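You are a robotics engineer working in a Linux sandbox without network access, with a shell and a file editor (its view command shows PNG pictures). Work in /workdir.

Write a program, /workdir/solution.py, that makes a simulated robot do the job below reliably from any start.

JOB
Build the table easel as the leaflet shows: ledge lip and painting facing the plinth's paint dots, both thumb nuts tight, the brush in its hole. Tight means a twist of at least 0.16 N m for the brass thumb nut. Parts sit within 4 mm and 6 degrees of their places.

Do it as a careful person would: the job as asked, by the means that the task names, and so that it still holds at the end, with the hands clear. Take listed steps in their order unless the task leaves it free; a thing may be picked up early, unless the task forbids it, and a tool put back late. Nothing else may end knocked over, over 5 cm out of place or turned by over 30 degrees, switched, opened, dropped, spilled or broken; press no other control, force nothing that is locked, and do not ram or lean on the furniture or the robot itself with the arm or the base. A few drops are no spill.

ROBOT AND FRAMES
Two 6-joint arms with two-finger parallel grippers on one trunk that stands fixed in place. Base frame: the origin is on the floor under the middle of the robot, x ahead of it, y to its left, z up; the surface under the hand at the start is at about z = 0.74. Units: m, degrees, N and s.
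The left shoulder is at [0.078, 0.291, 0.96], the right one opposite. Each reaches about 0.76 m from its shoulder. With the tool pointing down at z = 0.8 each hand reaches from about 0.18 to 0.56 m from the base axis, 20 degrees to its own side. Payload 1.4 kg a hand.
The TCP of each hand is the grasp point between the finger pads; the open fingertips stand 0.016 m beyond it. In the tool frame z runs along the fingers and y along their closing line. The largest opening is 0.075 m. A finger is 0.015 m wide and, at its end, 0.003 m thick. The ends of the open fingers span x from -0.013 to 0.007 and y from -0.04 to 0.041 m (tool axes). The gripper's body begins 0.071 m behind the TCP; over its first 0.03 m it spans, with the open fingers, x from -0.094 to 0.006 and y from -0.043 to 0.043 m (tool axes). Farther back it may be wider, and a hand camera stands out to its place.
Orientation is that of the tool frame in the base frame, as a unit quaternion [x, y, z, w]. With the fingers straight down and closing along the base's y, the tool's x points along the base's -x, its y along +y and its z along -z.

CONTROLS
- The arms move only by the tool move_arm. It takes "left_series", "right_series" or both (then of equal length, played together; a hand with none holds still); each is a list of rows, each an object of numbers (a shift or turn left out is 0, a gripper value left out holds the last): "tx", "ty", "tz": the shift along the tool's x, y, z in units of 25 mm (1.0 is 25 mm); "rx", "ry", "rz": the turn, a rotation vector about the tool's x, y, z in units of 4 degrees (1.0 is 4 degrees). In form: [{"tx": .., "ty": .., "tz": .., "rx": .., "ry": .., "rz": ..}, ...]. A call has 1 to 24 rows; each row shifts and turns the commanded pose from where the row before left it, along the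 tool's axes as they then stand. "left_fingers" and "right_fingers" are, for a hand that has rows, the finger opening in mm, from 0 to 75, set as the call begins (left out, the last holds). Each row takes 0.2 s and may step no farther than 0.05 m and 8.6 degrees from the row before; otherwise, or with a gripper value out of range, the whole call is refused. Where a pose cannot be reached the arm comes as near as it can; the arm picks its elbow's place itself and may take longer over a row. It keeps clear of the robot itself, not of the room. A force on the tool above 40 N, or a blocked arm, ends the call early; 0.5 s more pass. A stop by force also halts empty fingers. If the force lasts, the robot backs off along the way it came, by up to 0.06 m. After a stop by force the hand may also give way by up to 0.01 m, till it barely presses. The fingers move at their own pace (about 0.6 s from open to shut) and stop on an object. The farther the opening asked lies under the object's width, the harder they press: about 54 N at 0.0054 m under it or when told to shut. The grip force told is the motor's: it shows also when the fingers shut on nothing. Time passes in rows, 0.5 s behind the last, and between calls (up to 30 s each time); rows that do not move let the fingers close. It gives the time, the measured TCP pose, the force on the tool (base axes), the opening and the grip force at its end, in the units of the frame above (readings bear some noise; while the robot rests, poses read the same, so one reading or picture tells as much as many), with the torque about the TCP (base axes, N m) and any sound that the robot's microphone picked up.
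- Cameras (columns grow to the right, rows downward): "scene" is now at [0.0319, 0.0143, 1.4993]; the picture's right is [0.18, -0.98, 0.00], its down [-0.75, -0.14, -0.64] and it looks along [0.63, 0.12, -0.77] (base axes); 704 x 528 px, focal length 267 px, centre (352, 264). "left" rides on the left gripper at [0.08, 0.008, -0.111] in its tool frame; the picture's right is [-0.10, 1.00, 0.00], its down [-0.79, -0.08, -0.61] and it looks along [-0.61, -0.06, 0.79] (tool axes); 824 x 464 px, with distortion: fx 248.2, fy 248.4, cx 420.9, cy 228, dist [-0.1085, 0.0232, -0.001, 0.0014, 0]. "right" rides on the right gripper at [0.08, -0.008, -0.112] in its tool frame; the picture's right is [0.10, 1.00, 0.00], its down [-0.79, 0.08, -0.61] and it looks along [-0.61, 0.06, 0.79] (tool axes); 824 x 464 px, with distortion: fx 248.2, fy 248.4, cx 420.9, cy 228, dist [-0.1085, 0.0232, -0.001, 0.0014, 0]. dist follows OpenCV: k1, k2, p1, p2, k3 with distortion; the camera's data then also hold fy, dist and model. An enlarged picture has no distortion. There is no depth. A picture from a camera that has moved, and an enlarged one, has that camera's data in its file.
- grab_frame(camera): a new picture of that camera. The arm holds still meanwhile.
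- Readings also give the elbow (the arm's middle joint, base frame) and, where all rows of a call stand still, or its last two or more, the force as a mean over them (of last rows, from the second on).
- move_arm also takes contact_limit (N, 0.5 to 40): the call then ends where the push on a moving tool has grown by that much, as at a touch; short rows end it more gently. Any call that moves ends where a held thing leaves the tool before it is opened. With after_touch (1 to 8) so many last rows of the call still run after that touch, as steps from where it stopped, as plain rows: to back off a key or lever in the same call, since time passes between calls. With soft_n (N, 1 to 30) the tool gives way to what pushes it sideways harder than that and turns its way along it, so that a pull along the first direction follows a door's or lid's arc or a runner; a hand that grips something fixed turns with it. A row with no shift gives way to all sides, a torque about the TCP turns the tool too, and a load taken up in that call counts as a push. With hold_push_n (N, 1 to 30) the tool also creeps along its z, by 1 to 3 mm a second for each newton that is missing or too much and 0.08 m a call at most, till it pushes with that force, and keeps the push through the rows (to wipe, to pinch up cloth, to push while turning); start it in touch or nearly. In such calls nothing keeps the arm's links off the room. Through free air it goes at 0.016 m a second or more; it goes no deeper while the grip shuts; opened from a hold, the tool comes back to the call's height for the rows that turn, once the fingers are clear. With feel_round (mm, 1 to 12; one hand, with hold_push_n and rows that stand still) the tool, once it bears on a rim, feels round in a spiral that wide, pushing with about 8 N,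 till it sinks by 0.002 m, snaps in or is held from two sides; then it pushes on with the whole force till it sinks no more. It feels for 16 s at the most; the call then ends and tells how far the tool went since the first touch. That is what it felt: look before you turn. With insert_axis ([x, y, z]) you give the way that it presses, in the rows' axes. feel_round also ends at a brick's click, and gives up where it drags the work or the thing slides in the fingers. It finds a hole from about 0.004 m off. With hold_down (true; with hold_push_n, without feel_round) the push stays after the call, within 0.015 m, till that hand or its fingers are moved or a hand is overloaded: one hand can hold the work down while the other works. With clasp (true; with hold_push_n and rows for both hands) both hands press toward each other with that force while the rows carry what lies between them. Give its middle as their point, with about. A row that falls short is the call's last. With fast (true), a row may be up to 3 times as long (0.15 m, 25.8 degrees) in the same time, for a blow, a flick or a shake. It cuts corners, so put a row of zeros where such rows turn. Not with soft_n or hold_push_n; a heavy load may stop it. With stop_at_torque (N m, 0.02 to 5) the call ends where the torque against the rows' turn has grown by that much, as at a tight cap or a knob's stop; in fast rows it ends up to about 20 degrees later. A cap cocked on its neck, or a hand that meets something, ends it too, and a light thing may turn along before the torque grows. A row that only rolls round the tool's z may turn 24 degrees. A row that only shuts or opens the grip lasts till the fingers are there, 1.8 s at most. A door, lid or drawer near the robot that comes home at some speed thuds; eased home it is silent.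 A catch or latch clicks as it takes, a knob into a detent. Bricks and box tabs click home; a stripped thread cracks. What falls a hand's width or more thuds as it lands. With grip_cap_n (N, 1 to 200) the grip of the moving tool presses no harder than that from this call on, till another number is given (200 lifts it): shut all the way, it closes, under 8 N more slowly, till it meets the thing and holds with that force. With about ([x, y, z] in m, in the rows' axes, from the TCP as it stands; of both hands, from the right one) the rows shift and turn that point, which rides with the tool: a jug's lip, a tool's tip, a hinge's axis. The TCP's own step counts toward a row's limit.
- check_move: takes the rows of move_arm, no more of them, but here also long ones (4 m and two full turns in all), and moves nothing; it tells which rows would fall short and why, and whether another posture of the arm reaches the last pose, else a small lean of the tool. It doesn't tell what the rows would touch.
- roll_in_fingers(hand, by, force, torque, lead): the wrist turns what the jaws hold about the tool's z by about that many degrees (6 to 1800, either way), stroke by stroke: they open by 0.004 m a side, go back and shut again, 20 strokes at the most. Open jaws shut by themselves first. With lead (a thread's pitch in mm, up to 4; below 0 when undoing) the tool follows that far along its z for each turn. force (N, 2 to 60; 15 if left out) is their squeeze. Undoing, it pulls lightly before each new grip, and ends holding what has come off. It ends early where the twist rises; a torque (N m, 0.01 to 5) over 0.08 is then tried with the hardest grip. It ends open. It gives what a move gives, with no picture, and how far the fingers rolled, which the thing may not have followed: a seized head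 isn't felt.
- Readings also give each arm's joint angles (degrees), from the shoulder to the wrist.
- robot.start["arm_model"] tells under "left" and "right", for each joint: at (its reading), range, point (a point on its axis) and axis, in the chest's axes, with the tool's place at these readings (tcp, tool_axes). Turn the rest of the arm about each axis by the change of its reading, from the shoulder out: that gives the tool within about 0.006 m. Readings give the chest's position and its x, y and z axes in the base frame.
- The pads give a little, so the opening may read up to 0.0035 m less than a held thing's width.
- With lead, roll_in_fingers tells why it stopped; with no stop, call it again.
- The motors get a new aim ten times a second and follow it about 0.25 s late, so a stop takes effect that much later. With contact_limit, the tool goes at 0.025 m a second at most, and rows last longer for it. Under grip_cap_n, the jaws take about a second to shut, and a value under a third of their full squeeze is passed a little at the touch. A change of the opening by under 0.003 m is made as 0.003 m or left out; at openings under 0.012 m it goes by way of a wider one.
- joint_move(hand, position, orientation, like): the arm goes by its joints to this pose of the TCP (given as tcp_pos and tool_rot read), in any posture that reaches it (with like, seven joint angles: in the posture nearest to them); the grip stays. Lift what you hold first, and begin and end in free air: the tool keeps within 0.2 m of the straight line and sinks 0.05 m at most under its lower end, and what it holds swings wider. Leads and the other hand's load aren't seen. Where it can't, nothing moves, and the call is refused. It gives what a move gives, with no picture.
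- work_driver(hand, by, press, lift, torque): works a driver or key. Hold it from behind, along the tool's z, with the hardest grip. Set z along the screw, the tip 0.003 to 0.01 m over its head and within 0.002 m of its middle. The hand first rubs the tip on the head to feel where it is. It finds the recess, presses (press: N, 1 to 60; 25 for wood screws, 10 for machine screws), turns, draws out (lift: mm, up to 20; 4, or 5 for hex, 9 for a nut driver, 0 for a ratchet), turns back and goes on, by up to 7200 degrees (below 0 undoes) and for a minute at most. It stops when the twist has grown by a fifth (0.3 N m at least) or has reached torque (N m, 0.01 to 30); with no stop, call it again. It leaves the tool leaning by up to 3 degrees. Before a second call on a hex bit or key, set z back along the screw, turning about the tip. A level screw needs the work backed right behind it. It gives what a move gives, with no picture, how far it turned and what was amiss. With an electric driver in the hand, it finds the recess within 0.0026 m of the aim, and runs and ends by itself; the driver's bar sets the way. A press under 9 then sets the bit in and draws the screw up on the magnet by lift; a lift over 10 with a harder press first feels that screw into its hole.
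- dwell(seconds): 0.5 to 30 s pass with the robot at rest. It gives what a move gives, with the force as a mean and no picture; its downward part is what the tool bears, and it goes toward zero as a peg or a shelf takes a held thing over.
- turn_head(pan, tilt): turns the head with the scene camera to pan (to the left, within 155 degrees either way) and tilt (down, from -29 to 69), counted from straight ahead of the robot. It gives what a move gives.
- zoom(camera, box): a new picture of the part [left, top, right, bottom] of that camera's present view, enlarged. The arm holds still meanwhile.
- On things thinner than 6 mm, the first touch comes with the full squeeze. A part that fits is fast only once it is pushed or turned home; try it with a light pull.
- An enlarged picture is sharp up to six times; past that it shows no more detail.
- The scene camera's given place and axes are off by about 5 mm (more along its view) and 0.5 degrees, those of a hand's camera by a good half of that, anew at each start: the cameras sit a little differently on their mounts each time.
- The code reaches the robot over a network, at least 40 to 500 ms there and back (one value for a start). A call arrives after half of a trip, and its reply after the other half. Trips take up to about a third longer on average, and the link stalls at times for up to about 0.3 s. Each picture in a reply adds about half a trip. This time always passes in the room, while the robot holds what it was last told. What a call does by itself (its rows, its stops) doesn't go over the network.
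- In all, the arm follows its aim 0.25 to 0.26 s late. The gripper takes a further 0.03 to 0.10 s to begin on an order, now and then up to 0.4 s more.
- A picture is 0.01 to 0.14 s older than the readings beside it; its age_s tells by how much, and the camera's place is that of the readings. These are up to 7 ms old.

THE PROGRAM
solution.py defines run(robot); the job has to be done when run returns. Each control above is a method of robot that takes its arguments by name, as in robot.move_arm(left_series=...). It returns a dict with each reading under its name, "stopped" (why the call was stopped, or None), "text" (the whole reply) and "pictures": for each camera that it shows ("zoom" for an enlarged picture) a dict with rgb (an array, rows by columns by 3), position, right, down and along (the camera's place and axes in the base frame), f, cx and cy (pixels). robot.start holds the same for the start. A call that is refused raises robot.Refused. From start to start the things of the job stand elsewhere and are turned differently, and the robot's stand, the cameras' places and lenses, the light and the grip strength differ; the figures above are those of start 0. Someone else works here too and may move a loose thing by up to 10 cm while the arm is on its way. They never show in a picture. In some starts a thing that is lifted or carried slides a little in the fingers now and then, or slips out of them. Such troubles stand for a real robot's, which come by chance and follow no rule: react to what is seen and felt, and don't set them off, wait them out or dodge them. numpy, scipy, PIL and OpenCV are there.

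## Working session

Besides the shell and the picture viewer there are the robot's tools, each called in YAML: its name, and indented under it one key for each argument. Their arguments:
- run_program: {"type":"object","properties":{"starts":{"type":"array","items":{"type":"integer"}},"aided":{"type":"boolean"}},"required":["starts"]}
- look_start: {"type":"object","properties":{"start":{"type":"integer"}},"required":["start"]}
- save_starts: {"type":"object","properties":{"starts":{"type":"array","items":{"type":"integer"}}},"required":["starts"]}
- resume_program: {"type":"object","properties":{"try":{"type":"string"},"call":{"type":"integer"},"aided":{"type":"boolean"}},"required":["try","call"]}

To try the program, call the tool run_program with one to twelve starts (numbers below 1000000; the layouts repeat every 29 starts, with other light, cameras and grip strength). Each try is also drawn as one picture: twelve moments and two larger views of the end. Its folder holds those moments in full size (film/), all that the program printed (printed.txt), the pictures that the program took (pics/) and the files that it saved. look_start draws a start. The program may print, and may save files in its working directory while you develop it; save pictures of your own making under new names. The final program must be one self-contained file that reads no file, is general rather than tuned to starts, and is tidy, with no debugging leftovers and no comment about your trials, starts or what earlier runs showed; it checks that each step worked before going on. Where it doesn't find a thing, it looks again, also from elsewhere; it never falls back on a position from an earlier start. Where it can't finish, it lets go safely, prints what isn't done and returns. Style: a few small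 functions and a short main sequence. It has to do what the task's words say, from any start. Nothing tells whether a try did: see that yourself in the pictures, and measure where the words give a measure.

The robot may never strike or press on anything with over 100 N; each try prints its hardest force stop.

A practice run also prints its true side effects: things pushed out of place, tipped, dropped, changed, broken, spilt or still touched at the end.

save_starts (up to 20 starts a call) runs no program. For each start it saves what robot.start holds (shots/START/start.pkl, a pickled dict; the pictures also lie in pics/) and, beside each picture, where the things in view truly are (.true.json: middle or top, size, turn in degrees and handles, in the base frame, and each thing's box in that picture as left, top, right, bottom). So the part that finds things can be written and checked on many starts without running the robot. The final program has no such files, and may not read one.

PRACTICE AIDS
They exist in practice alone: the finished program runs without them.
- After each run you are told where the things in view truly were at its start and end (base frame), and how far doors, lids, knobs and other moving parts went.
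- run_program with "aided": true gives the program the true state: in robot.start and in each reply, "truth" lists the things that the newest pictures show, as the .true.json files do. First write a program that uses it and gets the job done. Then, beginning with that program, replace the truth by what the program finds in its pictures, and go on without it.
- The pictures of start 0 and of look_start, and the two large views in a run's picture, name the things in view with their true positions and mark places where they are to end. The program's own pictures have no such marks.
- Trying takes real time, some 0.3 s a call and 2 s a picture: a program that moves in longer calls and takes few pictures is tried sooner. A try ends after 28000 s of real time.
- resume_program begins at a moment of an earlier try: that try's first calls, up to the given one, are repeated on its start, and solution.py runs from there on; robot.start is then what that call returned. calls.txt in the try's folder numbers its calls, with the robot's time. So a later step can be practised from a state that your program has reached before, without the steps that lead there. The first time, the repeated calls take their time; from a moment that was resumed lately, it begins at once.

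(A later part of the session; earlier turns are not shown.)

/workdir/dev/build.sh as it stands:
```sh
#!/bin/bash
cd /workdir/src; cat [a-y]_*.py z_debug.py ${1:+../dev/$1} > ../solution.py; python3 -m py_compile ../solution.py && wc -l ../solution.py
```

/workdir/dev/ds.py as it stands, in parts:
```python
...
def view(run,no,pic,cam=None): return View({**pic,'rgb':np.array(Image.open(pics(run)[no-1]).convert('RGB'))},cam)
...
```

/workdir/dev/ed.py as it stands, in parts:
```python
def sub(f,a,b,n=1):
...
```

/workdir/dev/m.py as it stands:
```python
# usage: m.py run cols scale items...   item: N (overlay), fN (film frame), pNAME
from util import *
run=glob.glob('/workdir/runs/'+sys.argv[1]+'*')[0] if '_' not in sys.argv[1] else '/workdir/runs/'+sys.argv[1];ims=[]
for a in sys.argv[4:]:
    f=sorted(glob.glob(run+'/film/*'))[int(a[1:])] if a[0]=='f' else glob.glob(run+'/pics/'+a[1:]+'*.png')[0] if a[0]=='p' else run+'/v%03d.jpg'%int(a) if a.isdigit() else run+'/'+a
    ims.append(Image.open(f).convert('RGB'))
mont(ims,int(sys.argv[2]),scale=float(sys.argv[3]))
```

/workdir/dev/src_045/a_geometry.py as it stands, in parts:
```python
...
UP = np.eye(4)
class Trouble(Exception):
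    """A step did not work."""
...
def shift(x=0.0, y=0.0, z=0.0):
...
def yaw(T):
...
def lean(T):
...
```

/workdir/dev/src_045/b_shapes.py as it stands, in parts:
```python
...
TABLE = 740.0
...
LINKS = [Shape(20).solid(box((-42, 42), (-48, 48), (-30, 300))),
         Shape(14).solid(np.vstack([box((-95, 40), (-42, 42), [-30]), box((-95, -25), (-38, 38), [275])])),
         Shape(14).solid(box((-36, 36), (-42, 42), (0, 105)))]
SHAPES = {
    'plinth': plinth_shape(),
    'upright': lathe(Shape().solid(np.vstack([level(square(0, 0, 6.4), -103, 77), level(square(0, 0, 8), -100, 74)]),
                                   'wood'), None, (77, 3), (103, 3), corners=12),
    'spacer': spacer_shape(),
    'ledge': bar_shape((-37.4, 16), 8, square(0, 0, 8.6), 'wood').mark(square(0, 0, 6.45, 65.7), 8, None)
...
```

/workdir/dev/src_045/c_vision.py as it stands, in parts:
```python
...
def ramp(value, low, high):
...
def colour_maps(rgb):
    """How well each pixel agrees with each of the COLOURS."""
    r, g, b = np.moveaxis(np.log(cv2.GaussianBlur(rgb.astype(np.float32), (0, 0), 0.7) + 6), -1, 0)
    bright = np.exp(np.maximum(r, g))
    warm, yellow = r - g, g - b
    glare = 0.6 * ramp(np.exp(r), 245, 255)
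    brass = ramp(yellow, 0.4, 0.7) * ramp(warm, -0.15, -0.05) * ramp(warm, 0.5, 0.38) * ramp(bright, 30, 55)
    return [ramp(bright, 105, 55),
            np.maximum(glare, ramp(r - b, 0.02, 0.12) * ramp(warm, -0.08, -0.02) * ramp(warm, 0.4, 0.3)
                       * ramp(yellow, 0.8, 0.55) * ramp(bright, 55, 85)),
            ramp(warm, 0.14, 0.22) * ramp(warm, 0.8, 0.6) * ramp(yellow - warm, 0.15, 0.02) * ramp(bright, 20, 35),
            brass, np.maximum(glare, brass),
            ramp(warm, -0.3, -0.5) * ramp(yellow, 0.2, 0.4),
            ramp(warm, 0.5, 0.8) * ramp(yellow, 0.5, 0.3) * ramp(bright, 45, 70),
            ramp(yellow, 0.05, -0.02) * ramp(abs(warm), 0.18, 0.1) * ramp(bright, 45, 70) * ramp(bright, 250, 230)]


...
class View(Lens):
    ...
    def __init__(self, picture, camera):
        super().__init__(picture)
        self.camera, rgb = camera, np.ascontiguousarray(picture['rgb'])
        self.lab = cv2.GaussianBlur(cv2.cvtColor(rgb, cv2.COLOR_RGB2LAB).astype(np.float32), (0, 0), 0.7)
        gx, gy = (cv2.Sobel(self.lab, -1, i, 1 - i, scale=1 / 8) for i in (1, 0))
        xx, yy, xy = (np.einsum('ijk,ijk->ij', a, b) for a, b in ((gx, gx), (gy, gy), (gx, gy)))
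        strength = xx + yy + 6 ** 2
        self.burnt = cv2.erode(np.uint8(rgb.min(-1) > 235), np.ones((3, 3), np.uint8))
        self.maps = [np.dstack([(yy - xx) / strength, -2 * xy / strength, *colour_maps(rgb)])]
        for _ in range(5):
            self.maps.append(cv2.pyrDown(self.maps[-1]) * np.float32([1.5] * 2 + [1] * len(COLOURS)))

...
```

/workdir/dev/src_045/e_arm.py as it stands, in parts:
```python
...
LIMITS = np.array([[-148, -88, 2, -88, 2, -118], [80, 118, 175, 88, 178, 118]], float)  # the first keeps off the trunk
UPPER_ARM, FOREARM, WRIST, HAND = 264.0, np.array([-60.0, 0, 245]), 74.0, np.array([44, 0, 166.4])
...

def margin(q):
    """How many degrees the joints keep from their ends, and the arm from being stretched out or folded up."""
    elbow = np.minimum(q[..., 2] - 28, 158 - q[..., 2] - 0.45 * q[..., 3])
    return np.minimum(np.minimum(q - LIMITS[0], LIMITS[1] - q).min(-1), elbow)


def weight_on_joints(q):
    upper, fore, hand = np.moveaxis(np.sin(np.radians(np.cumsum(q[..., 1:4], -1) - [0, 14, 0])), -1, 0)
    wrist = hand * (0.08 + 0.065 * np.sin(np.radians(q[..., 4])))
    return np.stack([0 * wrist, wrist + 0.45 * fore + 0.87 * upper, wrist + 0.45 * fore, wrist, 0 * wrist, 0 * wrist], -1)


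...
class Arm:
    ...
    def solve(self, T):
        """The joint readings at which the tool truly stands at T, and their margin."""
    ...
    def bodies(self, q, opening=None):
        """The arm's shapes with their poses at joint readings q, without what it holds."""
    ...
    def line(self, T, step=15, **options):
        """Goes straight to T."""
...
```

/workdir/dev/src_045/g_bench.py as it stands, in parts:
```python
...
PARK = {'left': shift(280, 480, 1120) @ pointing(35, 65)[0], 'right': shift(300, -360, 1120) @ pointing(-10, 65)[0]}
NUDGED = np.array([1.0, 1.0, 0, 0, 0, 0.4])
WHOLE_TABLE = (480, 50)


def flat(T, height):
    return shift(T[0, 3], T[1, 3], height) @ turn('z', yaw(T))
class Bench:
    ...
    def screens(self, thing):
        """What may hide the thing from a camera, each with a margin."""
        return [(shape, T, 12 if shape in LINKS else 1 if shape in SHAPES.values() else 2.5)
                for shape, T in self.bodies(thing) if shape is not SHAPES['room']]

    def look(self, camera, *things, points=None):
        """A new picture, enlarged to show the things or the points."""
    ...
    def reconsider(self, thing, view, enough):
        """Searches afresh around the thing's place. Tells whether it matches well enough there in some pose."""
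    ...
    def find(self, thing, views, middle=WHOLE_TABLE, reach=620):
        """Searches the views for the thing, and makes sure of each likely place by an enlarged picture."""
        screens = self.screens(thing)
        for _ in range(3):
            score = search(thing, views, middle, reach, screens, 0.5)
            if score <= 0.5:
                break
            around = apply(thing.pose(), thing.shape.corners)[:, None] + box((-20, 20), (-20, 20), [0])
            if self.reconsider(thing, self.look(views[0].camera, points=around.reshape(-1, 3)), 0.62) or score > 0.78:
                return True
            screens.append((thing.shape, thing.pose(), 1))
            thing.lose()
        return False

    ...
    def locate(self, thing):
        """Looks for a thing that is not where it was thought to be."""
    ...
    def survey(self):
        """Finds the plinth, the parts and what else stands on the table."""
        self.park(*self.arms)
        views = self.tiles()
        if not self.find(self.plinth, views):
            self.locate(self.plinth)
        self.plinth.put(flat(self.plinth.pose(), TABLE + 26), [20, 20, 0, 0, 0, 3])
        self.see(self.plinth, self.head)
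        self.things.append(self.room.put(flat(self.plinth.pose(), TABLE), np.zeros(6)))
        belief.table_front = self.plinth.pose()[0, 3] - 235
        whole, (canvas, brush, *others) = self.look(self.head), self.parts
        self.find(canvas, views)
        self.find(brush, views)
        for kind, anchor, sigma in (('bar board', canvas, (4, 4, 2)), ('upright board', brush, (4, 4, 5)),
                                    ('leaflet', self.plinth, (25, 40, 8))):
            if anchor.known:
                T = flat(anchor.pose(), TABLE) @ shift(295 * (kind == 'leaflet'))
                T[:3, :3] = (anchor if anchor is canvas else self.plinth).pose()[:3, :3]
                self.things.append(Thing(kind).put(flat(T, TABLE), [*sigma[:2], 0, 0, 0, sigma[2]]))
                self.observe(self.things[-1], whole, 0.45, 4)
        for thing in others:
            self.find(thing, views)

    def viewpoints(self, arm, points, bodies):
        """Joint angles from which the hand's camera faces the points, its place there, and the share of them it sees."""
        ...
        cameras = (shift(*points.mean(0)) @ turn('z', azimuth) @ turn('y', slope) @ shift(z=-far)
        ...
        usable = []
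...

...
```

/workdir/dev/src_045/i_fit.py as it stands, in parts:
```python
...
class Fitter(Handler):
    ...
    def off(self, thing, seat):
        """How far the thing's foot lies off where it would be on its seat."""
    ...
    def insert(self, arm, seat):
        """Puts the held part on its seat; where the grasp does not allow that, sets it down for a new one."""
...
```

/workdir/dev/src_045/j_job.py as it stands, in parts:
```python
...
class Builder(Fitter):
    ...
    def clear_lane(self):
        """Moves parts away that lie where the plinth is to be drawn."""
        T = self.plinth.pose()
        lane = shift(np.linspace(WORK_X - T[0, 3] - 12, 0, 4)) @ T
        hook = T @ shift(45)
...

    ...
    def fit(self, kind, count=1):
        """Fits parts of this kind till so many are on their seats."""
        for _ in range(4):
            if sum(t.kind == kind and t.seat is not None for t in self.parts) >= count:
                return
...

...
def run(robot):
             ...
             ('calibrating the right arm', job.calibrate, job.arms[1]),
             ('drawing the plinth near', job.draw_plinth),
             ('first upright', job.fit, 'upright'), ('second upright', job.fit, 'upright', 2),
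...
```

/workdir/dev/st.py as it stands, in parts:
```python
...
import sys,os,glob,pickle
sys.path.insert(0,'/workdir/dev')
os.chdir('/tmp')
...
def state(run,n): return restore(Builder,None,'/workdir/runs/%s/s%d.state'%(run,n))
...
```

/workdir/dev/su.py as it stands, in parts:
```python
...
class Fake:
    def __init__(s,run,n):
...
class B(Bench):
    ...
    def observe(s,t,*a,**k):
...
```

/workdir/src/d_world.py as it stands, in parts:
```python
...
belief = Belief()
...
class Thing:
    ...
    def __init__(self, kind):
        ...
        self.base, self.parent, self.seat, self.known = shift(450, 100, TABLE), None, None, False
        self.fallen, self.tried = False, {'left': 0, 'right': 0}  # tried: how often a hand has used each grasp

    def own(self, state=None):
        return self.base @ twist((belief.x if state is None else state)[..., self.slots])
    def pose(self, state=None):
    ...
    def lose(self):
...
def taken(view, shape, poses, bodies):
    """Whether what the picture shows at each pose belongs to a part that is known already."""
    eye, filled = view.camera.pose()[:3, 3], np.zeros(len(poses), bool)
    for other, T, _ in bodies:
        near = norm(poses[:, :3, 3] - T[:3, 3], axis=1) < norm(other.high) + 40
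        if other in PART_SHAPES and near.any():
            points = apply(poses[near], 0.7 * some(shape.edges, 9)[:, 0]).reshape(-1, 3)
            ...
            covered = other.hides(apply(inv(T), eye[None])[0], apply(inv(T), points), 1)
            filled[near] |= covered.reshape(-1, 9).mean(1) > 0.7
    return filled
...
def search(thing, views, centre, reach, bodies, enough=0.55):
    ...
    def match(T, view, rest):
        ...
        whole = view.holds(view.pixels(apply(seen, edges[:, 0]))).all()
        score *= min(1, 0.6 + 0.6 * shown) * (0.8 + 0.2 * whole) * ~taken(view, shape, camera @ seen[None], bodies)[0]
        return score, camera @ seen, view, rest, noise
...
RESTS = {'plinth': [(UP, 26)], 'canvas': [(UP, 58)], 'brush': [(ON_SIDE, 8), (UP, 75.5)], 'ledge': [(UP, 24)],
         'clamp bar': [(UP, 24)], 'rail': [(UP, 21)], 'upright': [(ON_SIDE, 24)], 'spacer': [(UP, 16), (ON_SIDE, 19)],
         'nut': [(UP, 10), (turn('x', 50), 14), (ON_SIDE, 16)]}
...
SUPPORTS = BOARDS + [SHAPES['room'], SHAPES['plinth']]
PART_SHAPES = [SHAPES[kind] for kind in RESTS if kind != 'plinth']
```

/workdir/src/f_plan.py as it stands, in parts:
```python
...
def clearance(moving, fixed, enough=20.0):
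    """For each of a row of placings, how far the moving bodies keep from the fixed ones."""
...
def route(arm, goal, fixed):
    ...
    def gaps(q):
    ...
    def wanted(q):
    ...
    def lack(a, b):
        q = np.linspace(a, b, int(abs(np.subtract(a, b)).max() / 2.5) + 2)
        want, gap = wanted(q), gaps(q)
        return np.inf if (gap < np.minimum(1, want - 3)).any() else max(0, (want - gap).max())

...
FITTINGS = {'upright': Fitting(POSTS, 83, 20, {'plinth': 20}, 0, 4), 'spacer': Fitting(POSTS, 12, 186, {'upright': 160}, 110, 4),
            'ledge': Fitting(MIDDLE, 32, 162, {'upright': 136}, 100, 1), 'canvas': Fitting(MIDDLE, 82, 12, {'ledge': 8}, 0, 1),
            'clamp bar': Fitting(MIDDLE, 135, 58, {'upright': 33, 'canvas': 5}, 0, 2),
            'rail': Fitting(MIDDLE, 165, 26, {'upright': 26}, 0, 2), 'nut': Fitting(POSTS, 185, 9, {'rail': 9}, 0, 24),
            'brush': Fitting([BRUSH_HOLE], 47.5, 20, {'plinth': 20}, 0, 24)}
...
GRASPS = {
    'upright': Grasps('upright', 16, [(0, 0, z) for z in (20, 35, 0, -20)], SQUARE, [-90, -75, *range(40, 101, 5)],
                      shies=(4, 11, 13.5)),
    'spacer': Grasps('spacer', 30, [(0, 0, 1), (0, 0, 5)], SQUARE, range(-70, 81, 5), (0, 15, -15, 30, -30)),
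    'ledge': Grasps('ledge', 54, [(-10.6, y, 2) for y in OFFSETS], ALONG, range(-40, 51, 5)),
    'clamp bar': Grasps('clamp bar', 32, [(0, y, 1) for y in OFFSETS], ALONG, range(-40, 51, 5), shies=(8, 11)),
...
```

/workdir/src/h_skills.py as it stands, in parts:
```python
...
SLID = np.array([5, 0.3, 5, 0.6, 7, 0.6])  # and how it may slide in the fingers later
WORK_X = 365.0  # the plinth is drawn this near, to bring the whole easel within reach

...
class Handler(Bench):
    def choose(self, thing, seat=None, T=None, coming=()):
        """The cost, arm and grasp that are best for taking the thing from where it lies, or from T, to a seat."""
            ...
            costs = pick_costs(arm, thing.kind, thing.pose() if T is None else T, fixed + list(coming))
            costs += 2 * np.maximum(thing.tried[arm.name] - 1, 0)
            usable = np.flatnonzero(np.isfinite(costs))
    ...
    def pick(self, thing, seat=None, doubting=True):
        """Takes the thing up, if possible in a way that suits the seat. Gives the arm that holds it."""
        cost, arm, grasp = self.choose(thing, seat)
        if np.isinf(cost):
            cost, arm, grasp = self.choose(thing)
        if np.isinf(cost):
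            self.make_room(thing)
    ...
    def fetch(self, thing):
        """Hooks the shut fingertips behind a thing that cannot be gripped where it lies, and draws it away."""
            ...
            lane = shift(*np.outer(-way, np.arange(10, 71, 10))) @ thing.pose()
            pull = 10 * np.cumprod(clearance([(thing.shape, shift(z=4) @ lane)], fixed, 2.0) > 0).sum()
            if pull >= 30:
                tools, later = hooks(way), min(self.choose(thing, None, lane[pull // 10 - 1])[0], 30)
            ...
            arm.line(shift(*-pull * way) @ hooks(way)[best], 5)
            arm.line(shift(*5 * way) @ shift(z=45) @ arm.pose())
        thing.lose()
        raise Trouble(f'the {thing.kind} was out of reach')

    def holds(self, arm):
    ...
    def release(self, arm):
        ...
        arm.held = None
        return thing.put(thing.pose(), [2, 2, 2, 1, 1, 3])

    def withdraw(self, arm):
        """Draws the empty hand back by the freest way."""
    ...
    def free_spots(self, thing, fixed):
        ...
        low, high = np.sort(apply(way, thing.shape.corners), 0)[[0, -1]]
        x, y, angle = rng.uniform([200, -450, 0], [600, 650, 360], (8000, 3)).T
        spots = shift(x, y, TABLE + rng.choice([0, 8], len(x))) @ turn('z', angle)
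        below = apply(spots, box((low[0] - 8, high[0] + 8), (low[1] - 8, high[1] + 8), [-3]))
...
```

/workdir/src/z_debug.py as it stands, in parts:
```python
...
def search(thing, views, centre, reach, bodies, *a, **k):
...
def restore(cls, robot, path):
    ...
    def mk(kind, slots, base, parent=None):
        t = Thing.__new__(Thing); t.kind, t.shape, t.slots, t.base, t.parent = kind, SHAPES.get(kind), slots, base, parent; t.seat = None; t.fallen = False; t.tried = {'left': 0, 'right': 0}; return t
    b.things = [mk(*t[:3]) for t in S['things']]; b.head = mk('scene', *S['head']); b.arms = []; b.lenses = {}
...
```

View /tmp/m.png

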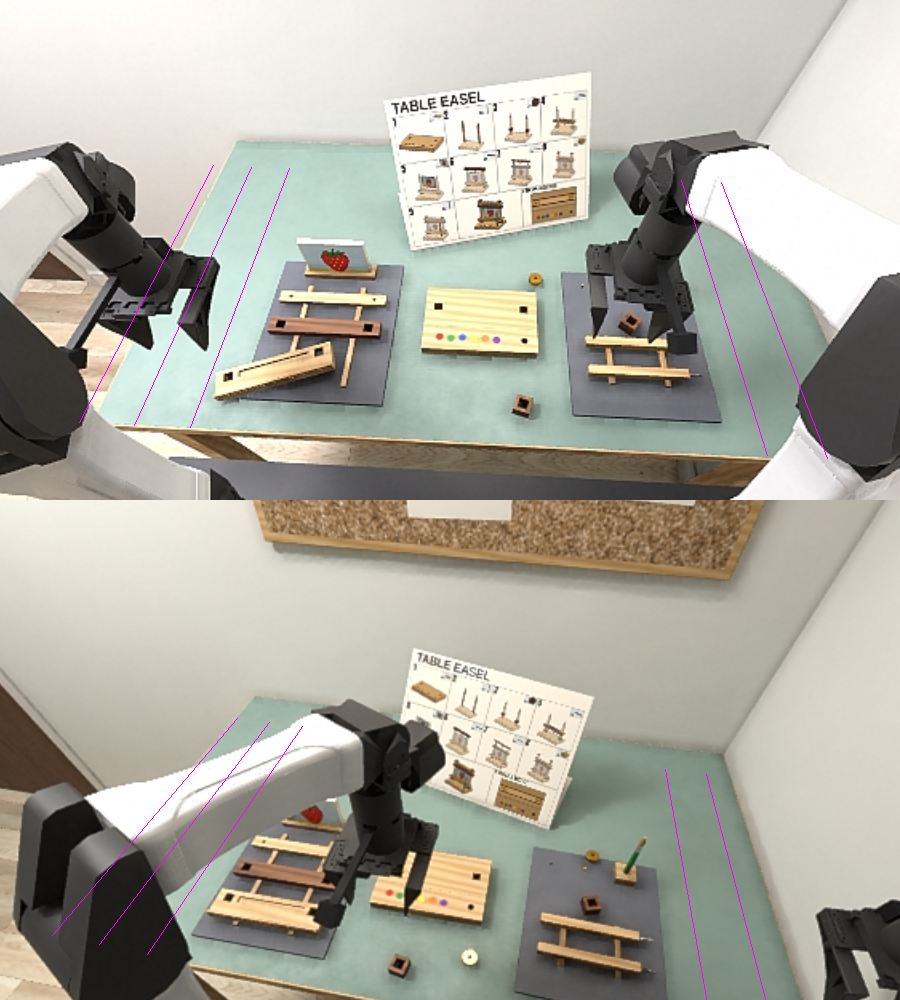

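```bash
cd /workdir; export OMP_NUM_THREADS=1 OPENBLAS_NUM_THREADS=1; python3 - <<'E'
import sys; sys.path.insert(0,'/workdir/dev')
from ed import *
sub('c_vision.py',"glare = 0.6 * ramp(np.exp(r), 245, 255)","glare = 0.6 * ramp(bright, 245, 255)")
sub('c_vision.py',"rgb.min(-1) > 235","rgb.min(-1) > 228")
# phantoms
sub('d_world.py','''    """Whether what the picture shows at each pose belongs to a part that is known already."""
    eye, filled = view.camera.pose()[:3, 3], np.zeros(len(poses), bool)''','''    """How likely what the picture shows at each pose belongs to a thing that is known already."""
    eye, filled = view.camera.pose()[:3, 3], np.zeros(len(poses))''')
sub('d_world.py',"if other in PART_SHAPES and near.any():","if other in CLAIMS and near.any():")
sub('d_world.py',"filled[near] |= covered.reshape(-1, 9).mean(1) > 0.7","filled[near] += CLAIMS[other] * (covered.reshape(-1, 9).mean(1) > 0.7)")
sub('d_world.py',"* ~taken(view, shape, camera @ seen[None], bodies)[0]","* (taken(view, shape, camera @ seen[None], bodies)[0] < 1)")
sub('d_world.py',"PART_SHAPES = [SHAPES[kind] for kind in RESTS if kind != 'plinth']","CLAIMS = {SHAPES[kind]: 0.2 if kind == 'plinth' else 1 for kind in RESTS}")
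sub('d_world.py',"""        self.fallen, self.tried = False, {'left': 0, 'right': 0}  # tried: how often a hand has used each grasp
""","""        self.fallen, self.tried = False, {'left': 0, 'right': 0}  # tried: how often a hand has used each grasp
        self.mirages = []  # places where it seemed to lie, but which no hand gets to
""")
sub('g_bench.py',"""        return [(shape, T, 12 if shape in LINKS else 1 if shape in SHAPES.values() else 2.5)
                for shape, T in self.bodies(thing) if shape is not SHAPES['room']]
""","""        return [(shape, T, MARGINS.get(shape, 2.5)) for shape, T in self.bodies(thing) if shape is not SHAPES['room']]
""")
sub('g_bench.py',"WHOLE_TABLE = (480, 50)\n","""WHOLE_TABLE = (480, 50)
MARGINS = {**dict.fromkeys(SHAPES.values(), 1), **dict.fromkeys(LINKS, 12), SHAPES['leaflet']: 25}
SURE = {'upright': 0.66, 'brush': 0.58}  # the score of a match that is to be believed, where it is not the usual one
""")
sub('g_bench.py',"""        screens = self.screens(thing)
        for _ in range(3):""","""        screens, sure = self.screens(thing) + [(thing.shape, T, 20) for T in thing.mirages], SURE.get(thing.kind, 0.62)
        for _ in range(3):""")
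sub('g_bench.py',"""            if self.reconsider(thing, self.look(views[0].camera, points=around.reshape(-1, 3)), 0.62) or score > 0.78:""",
"""            if self.reconsider(thing, self.look(views[0].camera, points=around.reshape(-1, 3)), sure) or score > sure + 0.17:""")
sub('g_bench.py',"""                return thing
        raise Trouble(f'the {thing.kind} was not found')""","""                return thing
        thing.mirages = []
        raise Trouble(f'the {thing.kind} was not found')""")
sub('g_bench.py',"shift(295 * (kind == 'leaflet'))","shift(325 * (kind == 'leaflet'))")
sub('g_bench.py',"self.observe(self.things[-1], whole, 0.45, 4)","self.observe(self.things[-1], whole, 0.55 if kind == 'leaflet' else 0.45, 6)")
sub('h_skills.py',"""            arm.line(shift(*5 * way) @ shift(z=45) @ arm.pose())
        thing.lose()""","""            arm.line(shift(*5 * way) @ shift(z=45) @ arm.pose())
        else:
            thing.mirages.append(thing.pose())
        thing.lose()""")
sub('h_skills.py',"""            pull = 10 * np.cumprod(clearance([(thing.shape, shift(z=4) @ lane)], fixed, 2.0) > 0).sum()
""","""            borne = lane[:, 0, 3] > min(belief.table_front + 30, thing.pose()[0, 3] - 1)
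            pull = 10 * np.cumprod(borne & (clearance([(thing.shape, shift(z=4) @ lane)], fixed, 2.0) > 0)).sum()
""")
sub('h_skills.py',"""        cost, arm, grasp = self.choose(thing, seat)
        if np.isinf(cost):
            cost, arm, grasp = self.choose(thing)
""","""        cost, arm, grasp = self.choose(thing, seat)
        if cost > REGRASP and self.choose(thing)[0] + REGRASP < cost:
            cost, arm, grasp = self.choose(thing)
""")
sub('h_skills.py',"WORK_X = 365.0","REGRASP = 10  # the cost of setting a part down to take it anew\nWORK_X = 365.0")
sub('h_skills.py',"costs += 2 * np.maximum(thing.tried","costs += 3 * np.maximum(thing.tried")
sub('h_skills.py',"""rng.uniform([200, -450, 0], [600, 650, 360], (8000, 3)).T
        spots = shift(x, y, TABLE""","""rng.uniform([200, -520, 0], [600, 520, 360], (8000, 3)).T
        spots = shift(x, y + self.room.pose()[1, 3], TABLE""")
sub('j_job.py',"""        T = self.plinth.pose()
        lane =""","""        for thing in [t for t in self.parts if not t.known]:
            with contextlib.suppress(Trouble):
                self.locate(thing)
        T = self.plinth.pose()
        lane =""")
sub('e_arm.py','''    """How many degrees the joints keep from their ends, and the arm from being stretched out or folded up."""
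    elbow = np.minimum(q[..., 2] - 28, 158 - q[..., 2] - 0.45 * q[..., 3])
    return np.minimum(np.minimum(q - LIMITS[0], LIMITS[1] - q).min(-1), elbow)
''','''    """How many degrees the joints keep from their ends, and the arm from being stretched out, folded up,
    or having its wrist over the shoulder."""
    ahead = 20 + slopes(q) @ [UPPER_ARM, norm(FOREARM), WRIST]
    return np.min([np.minimum(q - LIMITS[0], LIMITS[1] - q).min(-1), q[..., 2] - 28,
                   158 - q[..., 2] - 0.45 * q[..., 3], (ahead - 65) / 3], 0)
''')
sub('e_arm.py','''def margin(q):''','''def slopes(q):
    """The sines of the angles by which upper arm, forearm and wrist lean forward."""
    return np.sin(np.radians(np.cumsum(q[..., 1:4], -1) - [0, 14, 0]))


def margin(q):''')
sub('e_arm.py',"np.moveaxis(np.sin(np.radians(np.cumsum(q[..., 1:4], -1) - [0, 14, 0])), -1, 0)","np.moveaxis(slopes(q), -1, 0)")
sub('f_plan.py',"""        want, gap = wanted(q), gaps(q)
        return np.inf if""","""        if margin(q).min() < min(0, margin(ends).min()) - 3:
            return np.inf
        want, gap = wanted(q), gaps(q)
        return np.inf if""")
sub('z_debug.py',"t.fallen = False;","t.fallen = False; t.mirages = [];")
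E
grep -n "PART_SHAPES\|slopes(" src/*.py | head; dev/tidy.sh; cd dev; (V=1 timeout 560 python3 su.py 046_start17 046_start18 > /tmp/su1.txt 2>&1 &  timeout 560 python3 mock.py 0 3 4 10 19 7 18 26 2>&1 | cut -c1-420; wait); cat /tmp/su1.txt
```

```text
src/e_arm.py:35:def slopes(q):
src/e_arm.py:43:    ahead = 20 + slopes(q) @ [UPPER_ARM, norm(FOREARM), WRIST]
src/e_arm.py:49:    upper, fore, hand = np.moveaxis(slopes(q), -1, 0)
1926 ../solution.py
The easel is built.
0 [475. 145.]  sp:L0.0 down(314,-128) nu:L0.2 down(384,-6) up:R0.8 up:R1.0 sp:L3.3 sp:R5.2 le:L2.9 ca:Linf down(478,117) ca:L0.8 cl:L0.1 ra:L0.1 nu:R0.5 [l 13 165] nu:L1.1 [l 13 165] br:R0.3 | 806s cpu 75
The easel is built.
3 [475.  -5.]  sp:L0.0 down(360,195) up:R0.8 up:R0.8 sp:L2.7 sp:R3.5 le:L2.3 ca:L3.5 cl:L0.2 ra:L0.2 nu:R0.7 [r 13 165] nu:R2.6 [l 13 165] br:R0.3 | 736s cpu 48
The easel is built.
4 [425. 145.]  up:R0.8 up:R0.8 sp:L2.4 sp:L5.2 le:L3.4 ca:L0.5 cl:L0.1 ra:L0.1 nu:L0.3 [l 13 165] nu:R0.7 [l 13 165] br:R0.3 | 728s cpu 52
The easel is built.
10 [425.  95.]  up:R0.8 up:R0.8 sp:L2.2 sp:L4.2 le:L3.0 ca:L0.2 cl:L0.2 ra:L0.1 nu:R0.5 [l 13 142] nu:L1.7 [l 13 165] br:R0.3 | 714s cpu 50
The easel is built.
19 [375.  45.]  up:R0.8 up:R1.9 sp:L2.5 sp:R3.1 le:Linf down(510,19) le:L3.4 ca:L0.2 cl:L0.2 ra:L0.2 nu:R1.3 [r 13 150] nu:R1.6 [l 13 165] br:R0.3 | 740s cpu 47
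The easel is built.
7 [525.  95.]  sp:L0.0 down(420,283) up:R0.8 up:R0.8 sp:L2.5 sp:R5.2 le:L8.4 ca:Linf down(487,111) ca:L1.9 cl:L0.2 ra:L0.1 nu:R1.5 [l 13 142] nu:Linf br:R3.2 down(491,24) nu:R1.7 [l 13 165] br:R4.2 | 798s cpu 48
The easel is built.
18 [375.  95.]  up:R0.8 up:R4.8 sp:L4.8 sp:L4.2 le:L10.2 ca:L0.2 cl:L0.2 ra:L0.2 nu:R0.5 [l 13 127] nu:L0.5 [l 13 165] br:R0.3 | 697s cpu 51
The easel is built.
26 [525.  45.]  sp:R0.0 down(372,-156) up:R0.8 up:R1.8 sp:L2.0 sp:R3.1 le:L2.1 ca:Linf down(479,32) ca:L3.3 cl:L0.2 ra:L0.2 nu:R0.6 [r 13 165] nu:Linf br:R3.2 down(486,22) nu:R1.8 [l 13 165] br:R4.2 | 822s cpu 52
046_start174 leaf 0.69 [833.  88. -16.] []
046_start175 leaf 0.84 [790.  11.   3.] []
046_start177 leaf 0.79 [828. -13.  16.] []
046_start178 leaf 0.84 [765. 156.  -2.] []
046_start179 leaf 0.86 [810.  33.   2.] []
046_start183 leaf 0.85 [701. 184.  -1.] ['brush off 15 [ 473. -231.  815.]', 'no upright']
046_start184 leaf 0.85 [746.  79.   1.] []
046_start186 leaf 0.89 [726. 117.   9.] []
046_start189 leaf 0.83 [809.  30.  -2.] []
bad 2
```

```bash
cd /workdir; sed -i 's/def slopes(q)/def leanings(q)/; s/slopes(q)/leanings(q)/' src/e_arm.py; cd dev; export OMP_NUM_THREADS=1 OPENBLAS_NUM_THREADS=1; python3 m.py 046_start174 2 0.9 7 246; cat > su2.py <<'E'
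import sys;A=sys.argv[1:];sys.argv=sys.argv[:1]
from su import *
_s=off.search
def s(t,*a,**k):
    r=_s(t,*a,**k)
    if t.kind in ('upright','brush'): print(' ',t.kind,'%.2f'%r,t.pose()[:3,3].round())
    return r
off.search=s
for a in A:
    run='/workdir/runs/'+a;n=int(run.split('start')[-1]);belief.__init__();b=B(Fake(run,n));b.survey();print([(t.kind,t.pose()[:3,3].round(),round(yaw(t.pose()))) for t in b.things if 'upright' in t.kind])
E
python3 su2.py 046_start183 046_start183 046_start183
```

```text
bad 0
  brush 0.77 [ 468. -225.  816.]
  brush 0.66 [ 468. -225.  816.]
  upright 0.74 [ 329. -168.  764.]
  upright 0.83 [ 268. -168.  764.]
  upright 0.54 [ 329. -189.  764.]
  upright 0.84 [ 328. -168.  764.]
[('upright', array([ 268., -167.,  764.]), 0), ('upright', array([ 328., -167.,  764.]), 0), ('upright board', array([ 467., -226.,  740.]), 0)]
  brush 0.75 [ 468. -225.  816.]
  brush 0.71 [ 468. -225.  816.]
  upright 0.89 [ 269. -169.  764.]
  upright 0.83 [ 268. -168.  764.]
  upright 0.84 [ 329. -168.  764.]
  upright 0.87 [ 328. -168.  764.]
[('upright', array([ 268., -168.,  764.]), 0), ('upright', array([ 328., -168.,  764.]), 0), ('upright board', array([ 467., -226.,  740.]), 0)]
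  brush 0.74 [ 468. -225.  816.]
  brush 0.67 [ 468. -225.  816.]
  upright 0.71 [394. 414. 776.]
  upright 0.00 [394. 414. 776.]
  upright 0.68 [ 330. -168.  763.]
  upright 0.87 [ 328. -168.  764.]
  upright 0.71 [394. 414. 776.]
  upright 0.42 [394. 414. 776.]
  upright 0.67 [ 269. -168.  764.]
  upright 0.83 [ 268. -168.  764.]
[('upright', array([ 328., -169.,  764.]), 0), ('upright', array([ 268., -167.,  764.]), 0), ('upright board', array([ 467., -226.,  740.]), 0)]
```

View /tmp/m.png

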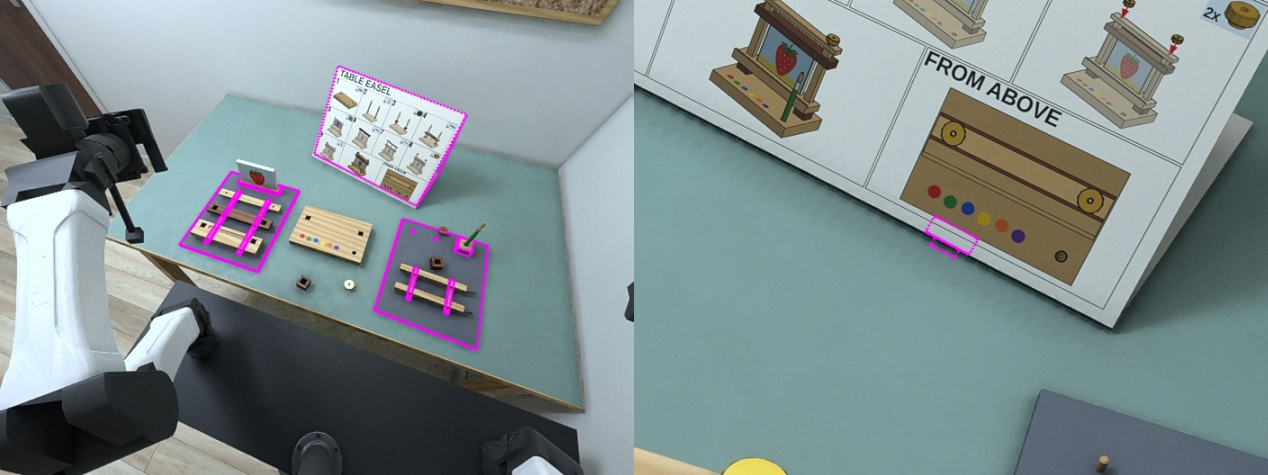

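```bash
cd /workdir; export OMP_NUM_THREADS=1 OPENBLAS_NUM_THREADS=1; python3 - <<'E'
import sys; sys.path.insert(0,'/workdir/dev')
from ed import *
sub('j_job.py',"""        for thing in [t for t in self.parts if not t.known]:
            with contextlib.suppress(Trouble):
                self.locate(thing)
""","")
sub('g_bench.py',"""    def viewpoints(self""",'''    def find_rest(self):
        """Looks, also with the hands' cameras, for the parts that the survey has missed."""
        for thing in [t for t in self.parts if not t.known]:
            with contextlib.suppress(Trouble):
                self.locate(thing)

    def viewpoints(self''')
sub('j_job.py',"""             ('drawing the plinth near', job.draw_plinth),""","""             ('finding hidden parts', job.find_rest), ('drawing the plinth near', job.draw_plinth),""")
sub('g_bench.py',"""        for _ in range(3):
            score = search(""","""        for _ in range(4):
            score = search(""")
E
cat > dev/q5.py <<'E'
from st import *
b=state('046_start184',7);t=next(t for t in b.parts if t.kind=='spacer' and t.seat is None)
for s in (FITTINGS['spacer'].seats[0],None):
    c,a,g=b.choose(t,s);print(c,a.name,180-lean(GRASPS['spacer'].held[g]),a.solve(t.pose()@GRASPS['spacer'].taken[g]),clearance(a.bodies(a.solve(t.pose()@GRASPS['spacer'].taken[[g]])[0],50),[(SHAPES['deck'],UP)],60.))
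print([margin(a.solve(PARK[a.name])[0]) for a in b.arms])
b=state('046_start174',13);t=next(t for t in b.parts if t.kind=='nut' and t.seat is None)
def park(a): raise SystemExit(str([sys._getframe(1).f_locals[k] for k in ('way','pull','cost')]))
b.park=park
try: b.fetch(t)
except Trouble as e: print(e)
E
cd dev; python3 q5.py; cd ..; dev/build.sh e4.py
```

```text
10.850006689903964 left 20.0 (array([58.6, 35.3, 108.0, 37.9, 71.8, -104.0]), array(10.9)) [8.9]
2.9895684605145743 left 20.0 (array([58.6, 35.9, 108.1, 37.2, 71.8, -103.9]), array(10.9)) [8.9]
[np.float64(23.39043691311513), np.float64(17.7604837949177)]
the nut was out of reach
2077 ../solution.py
```

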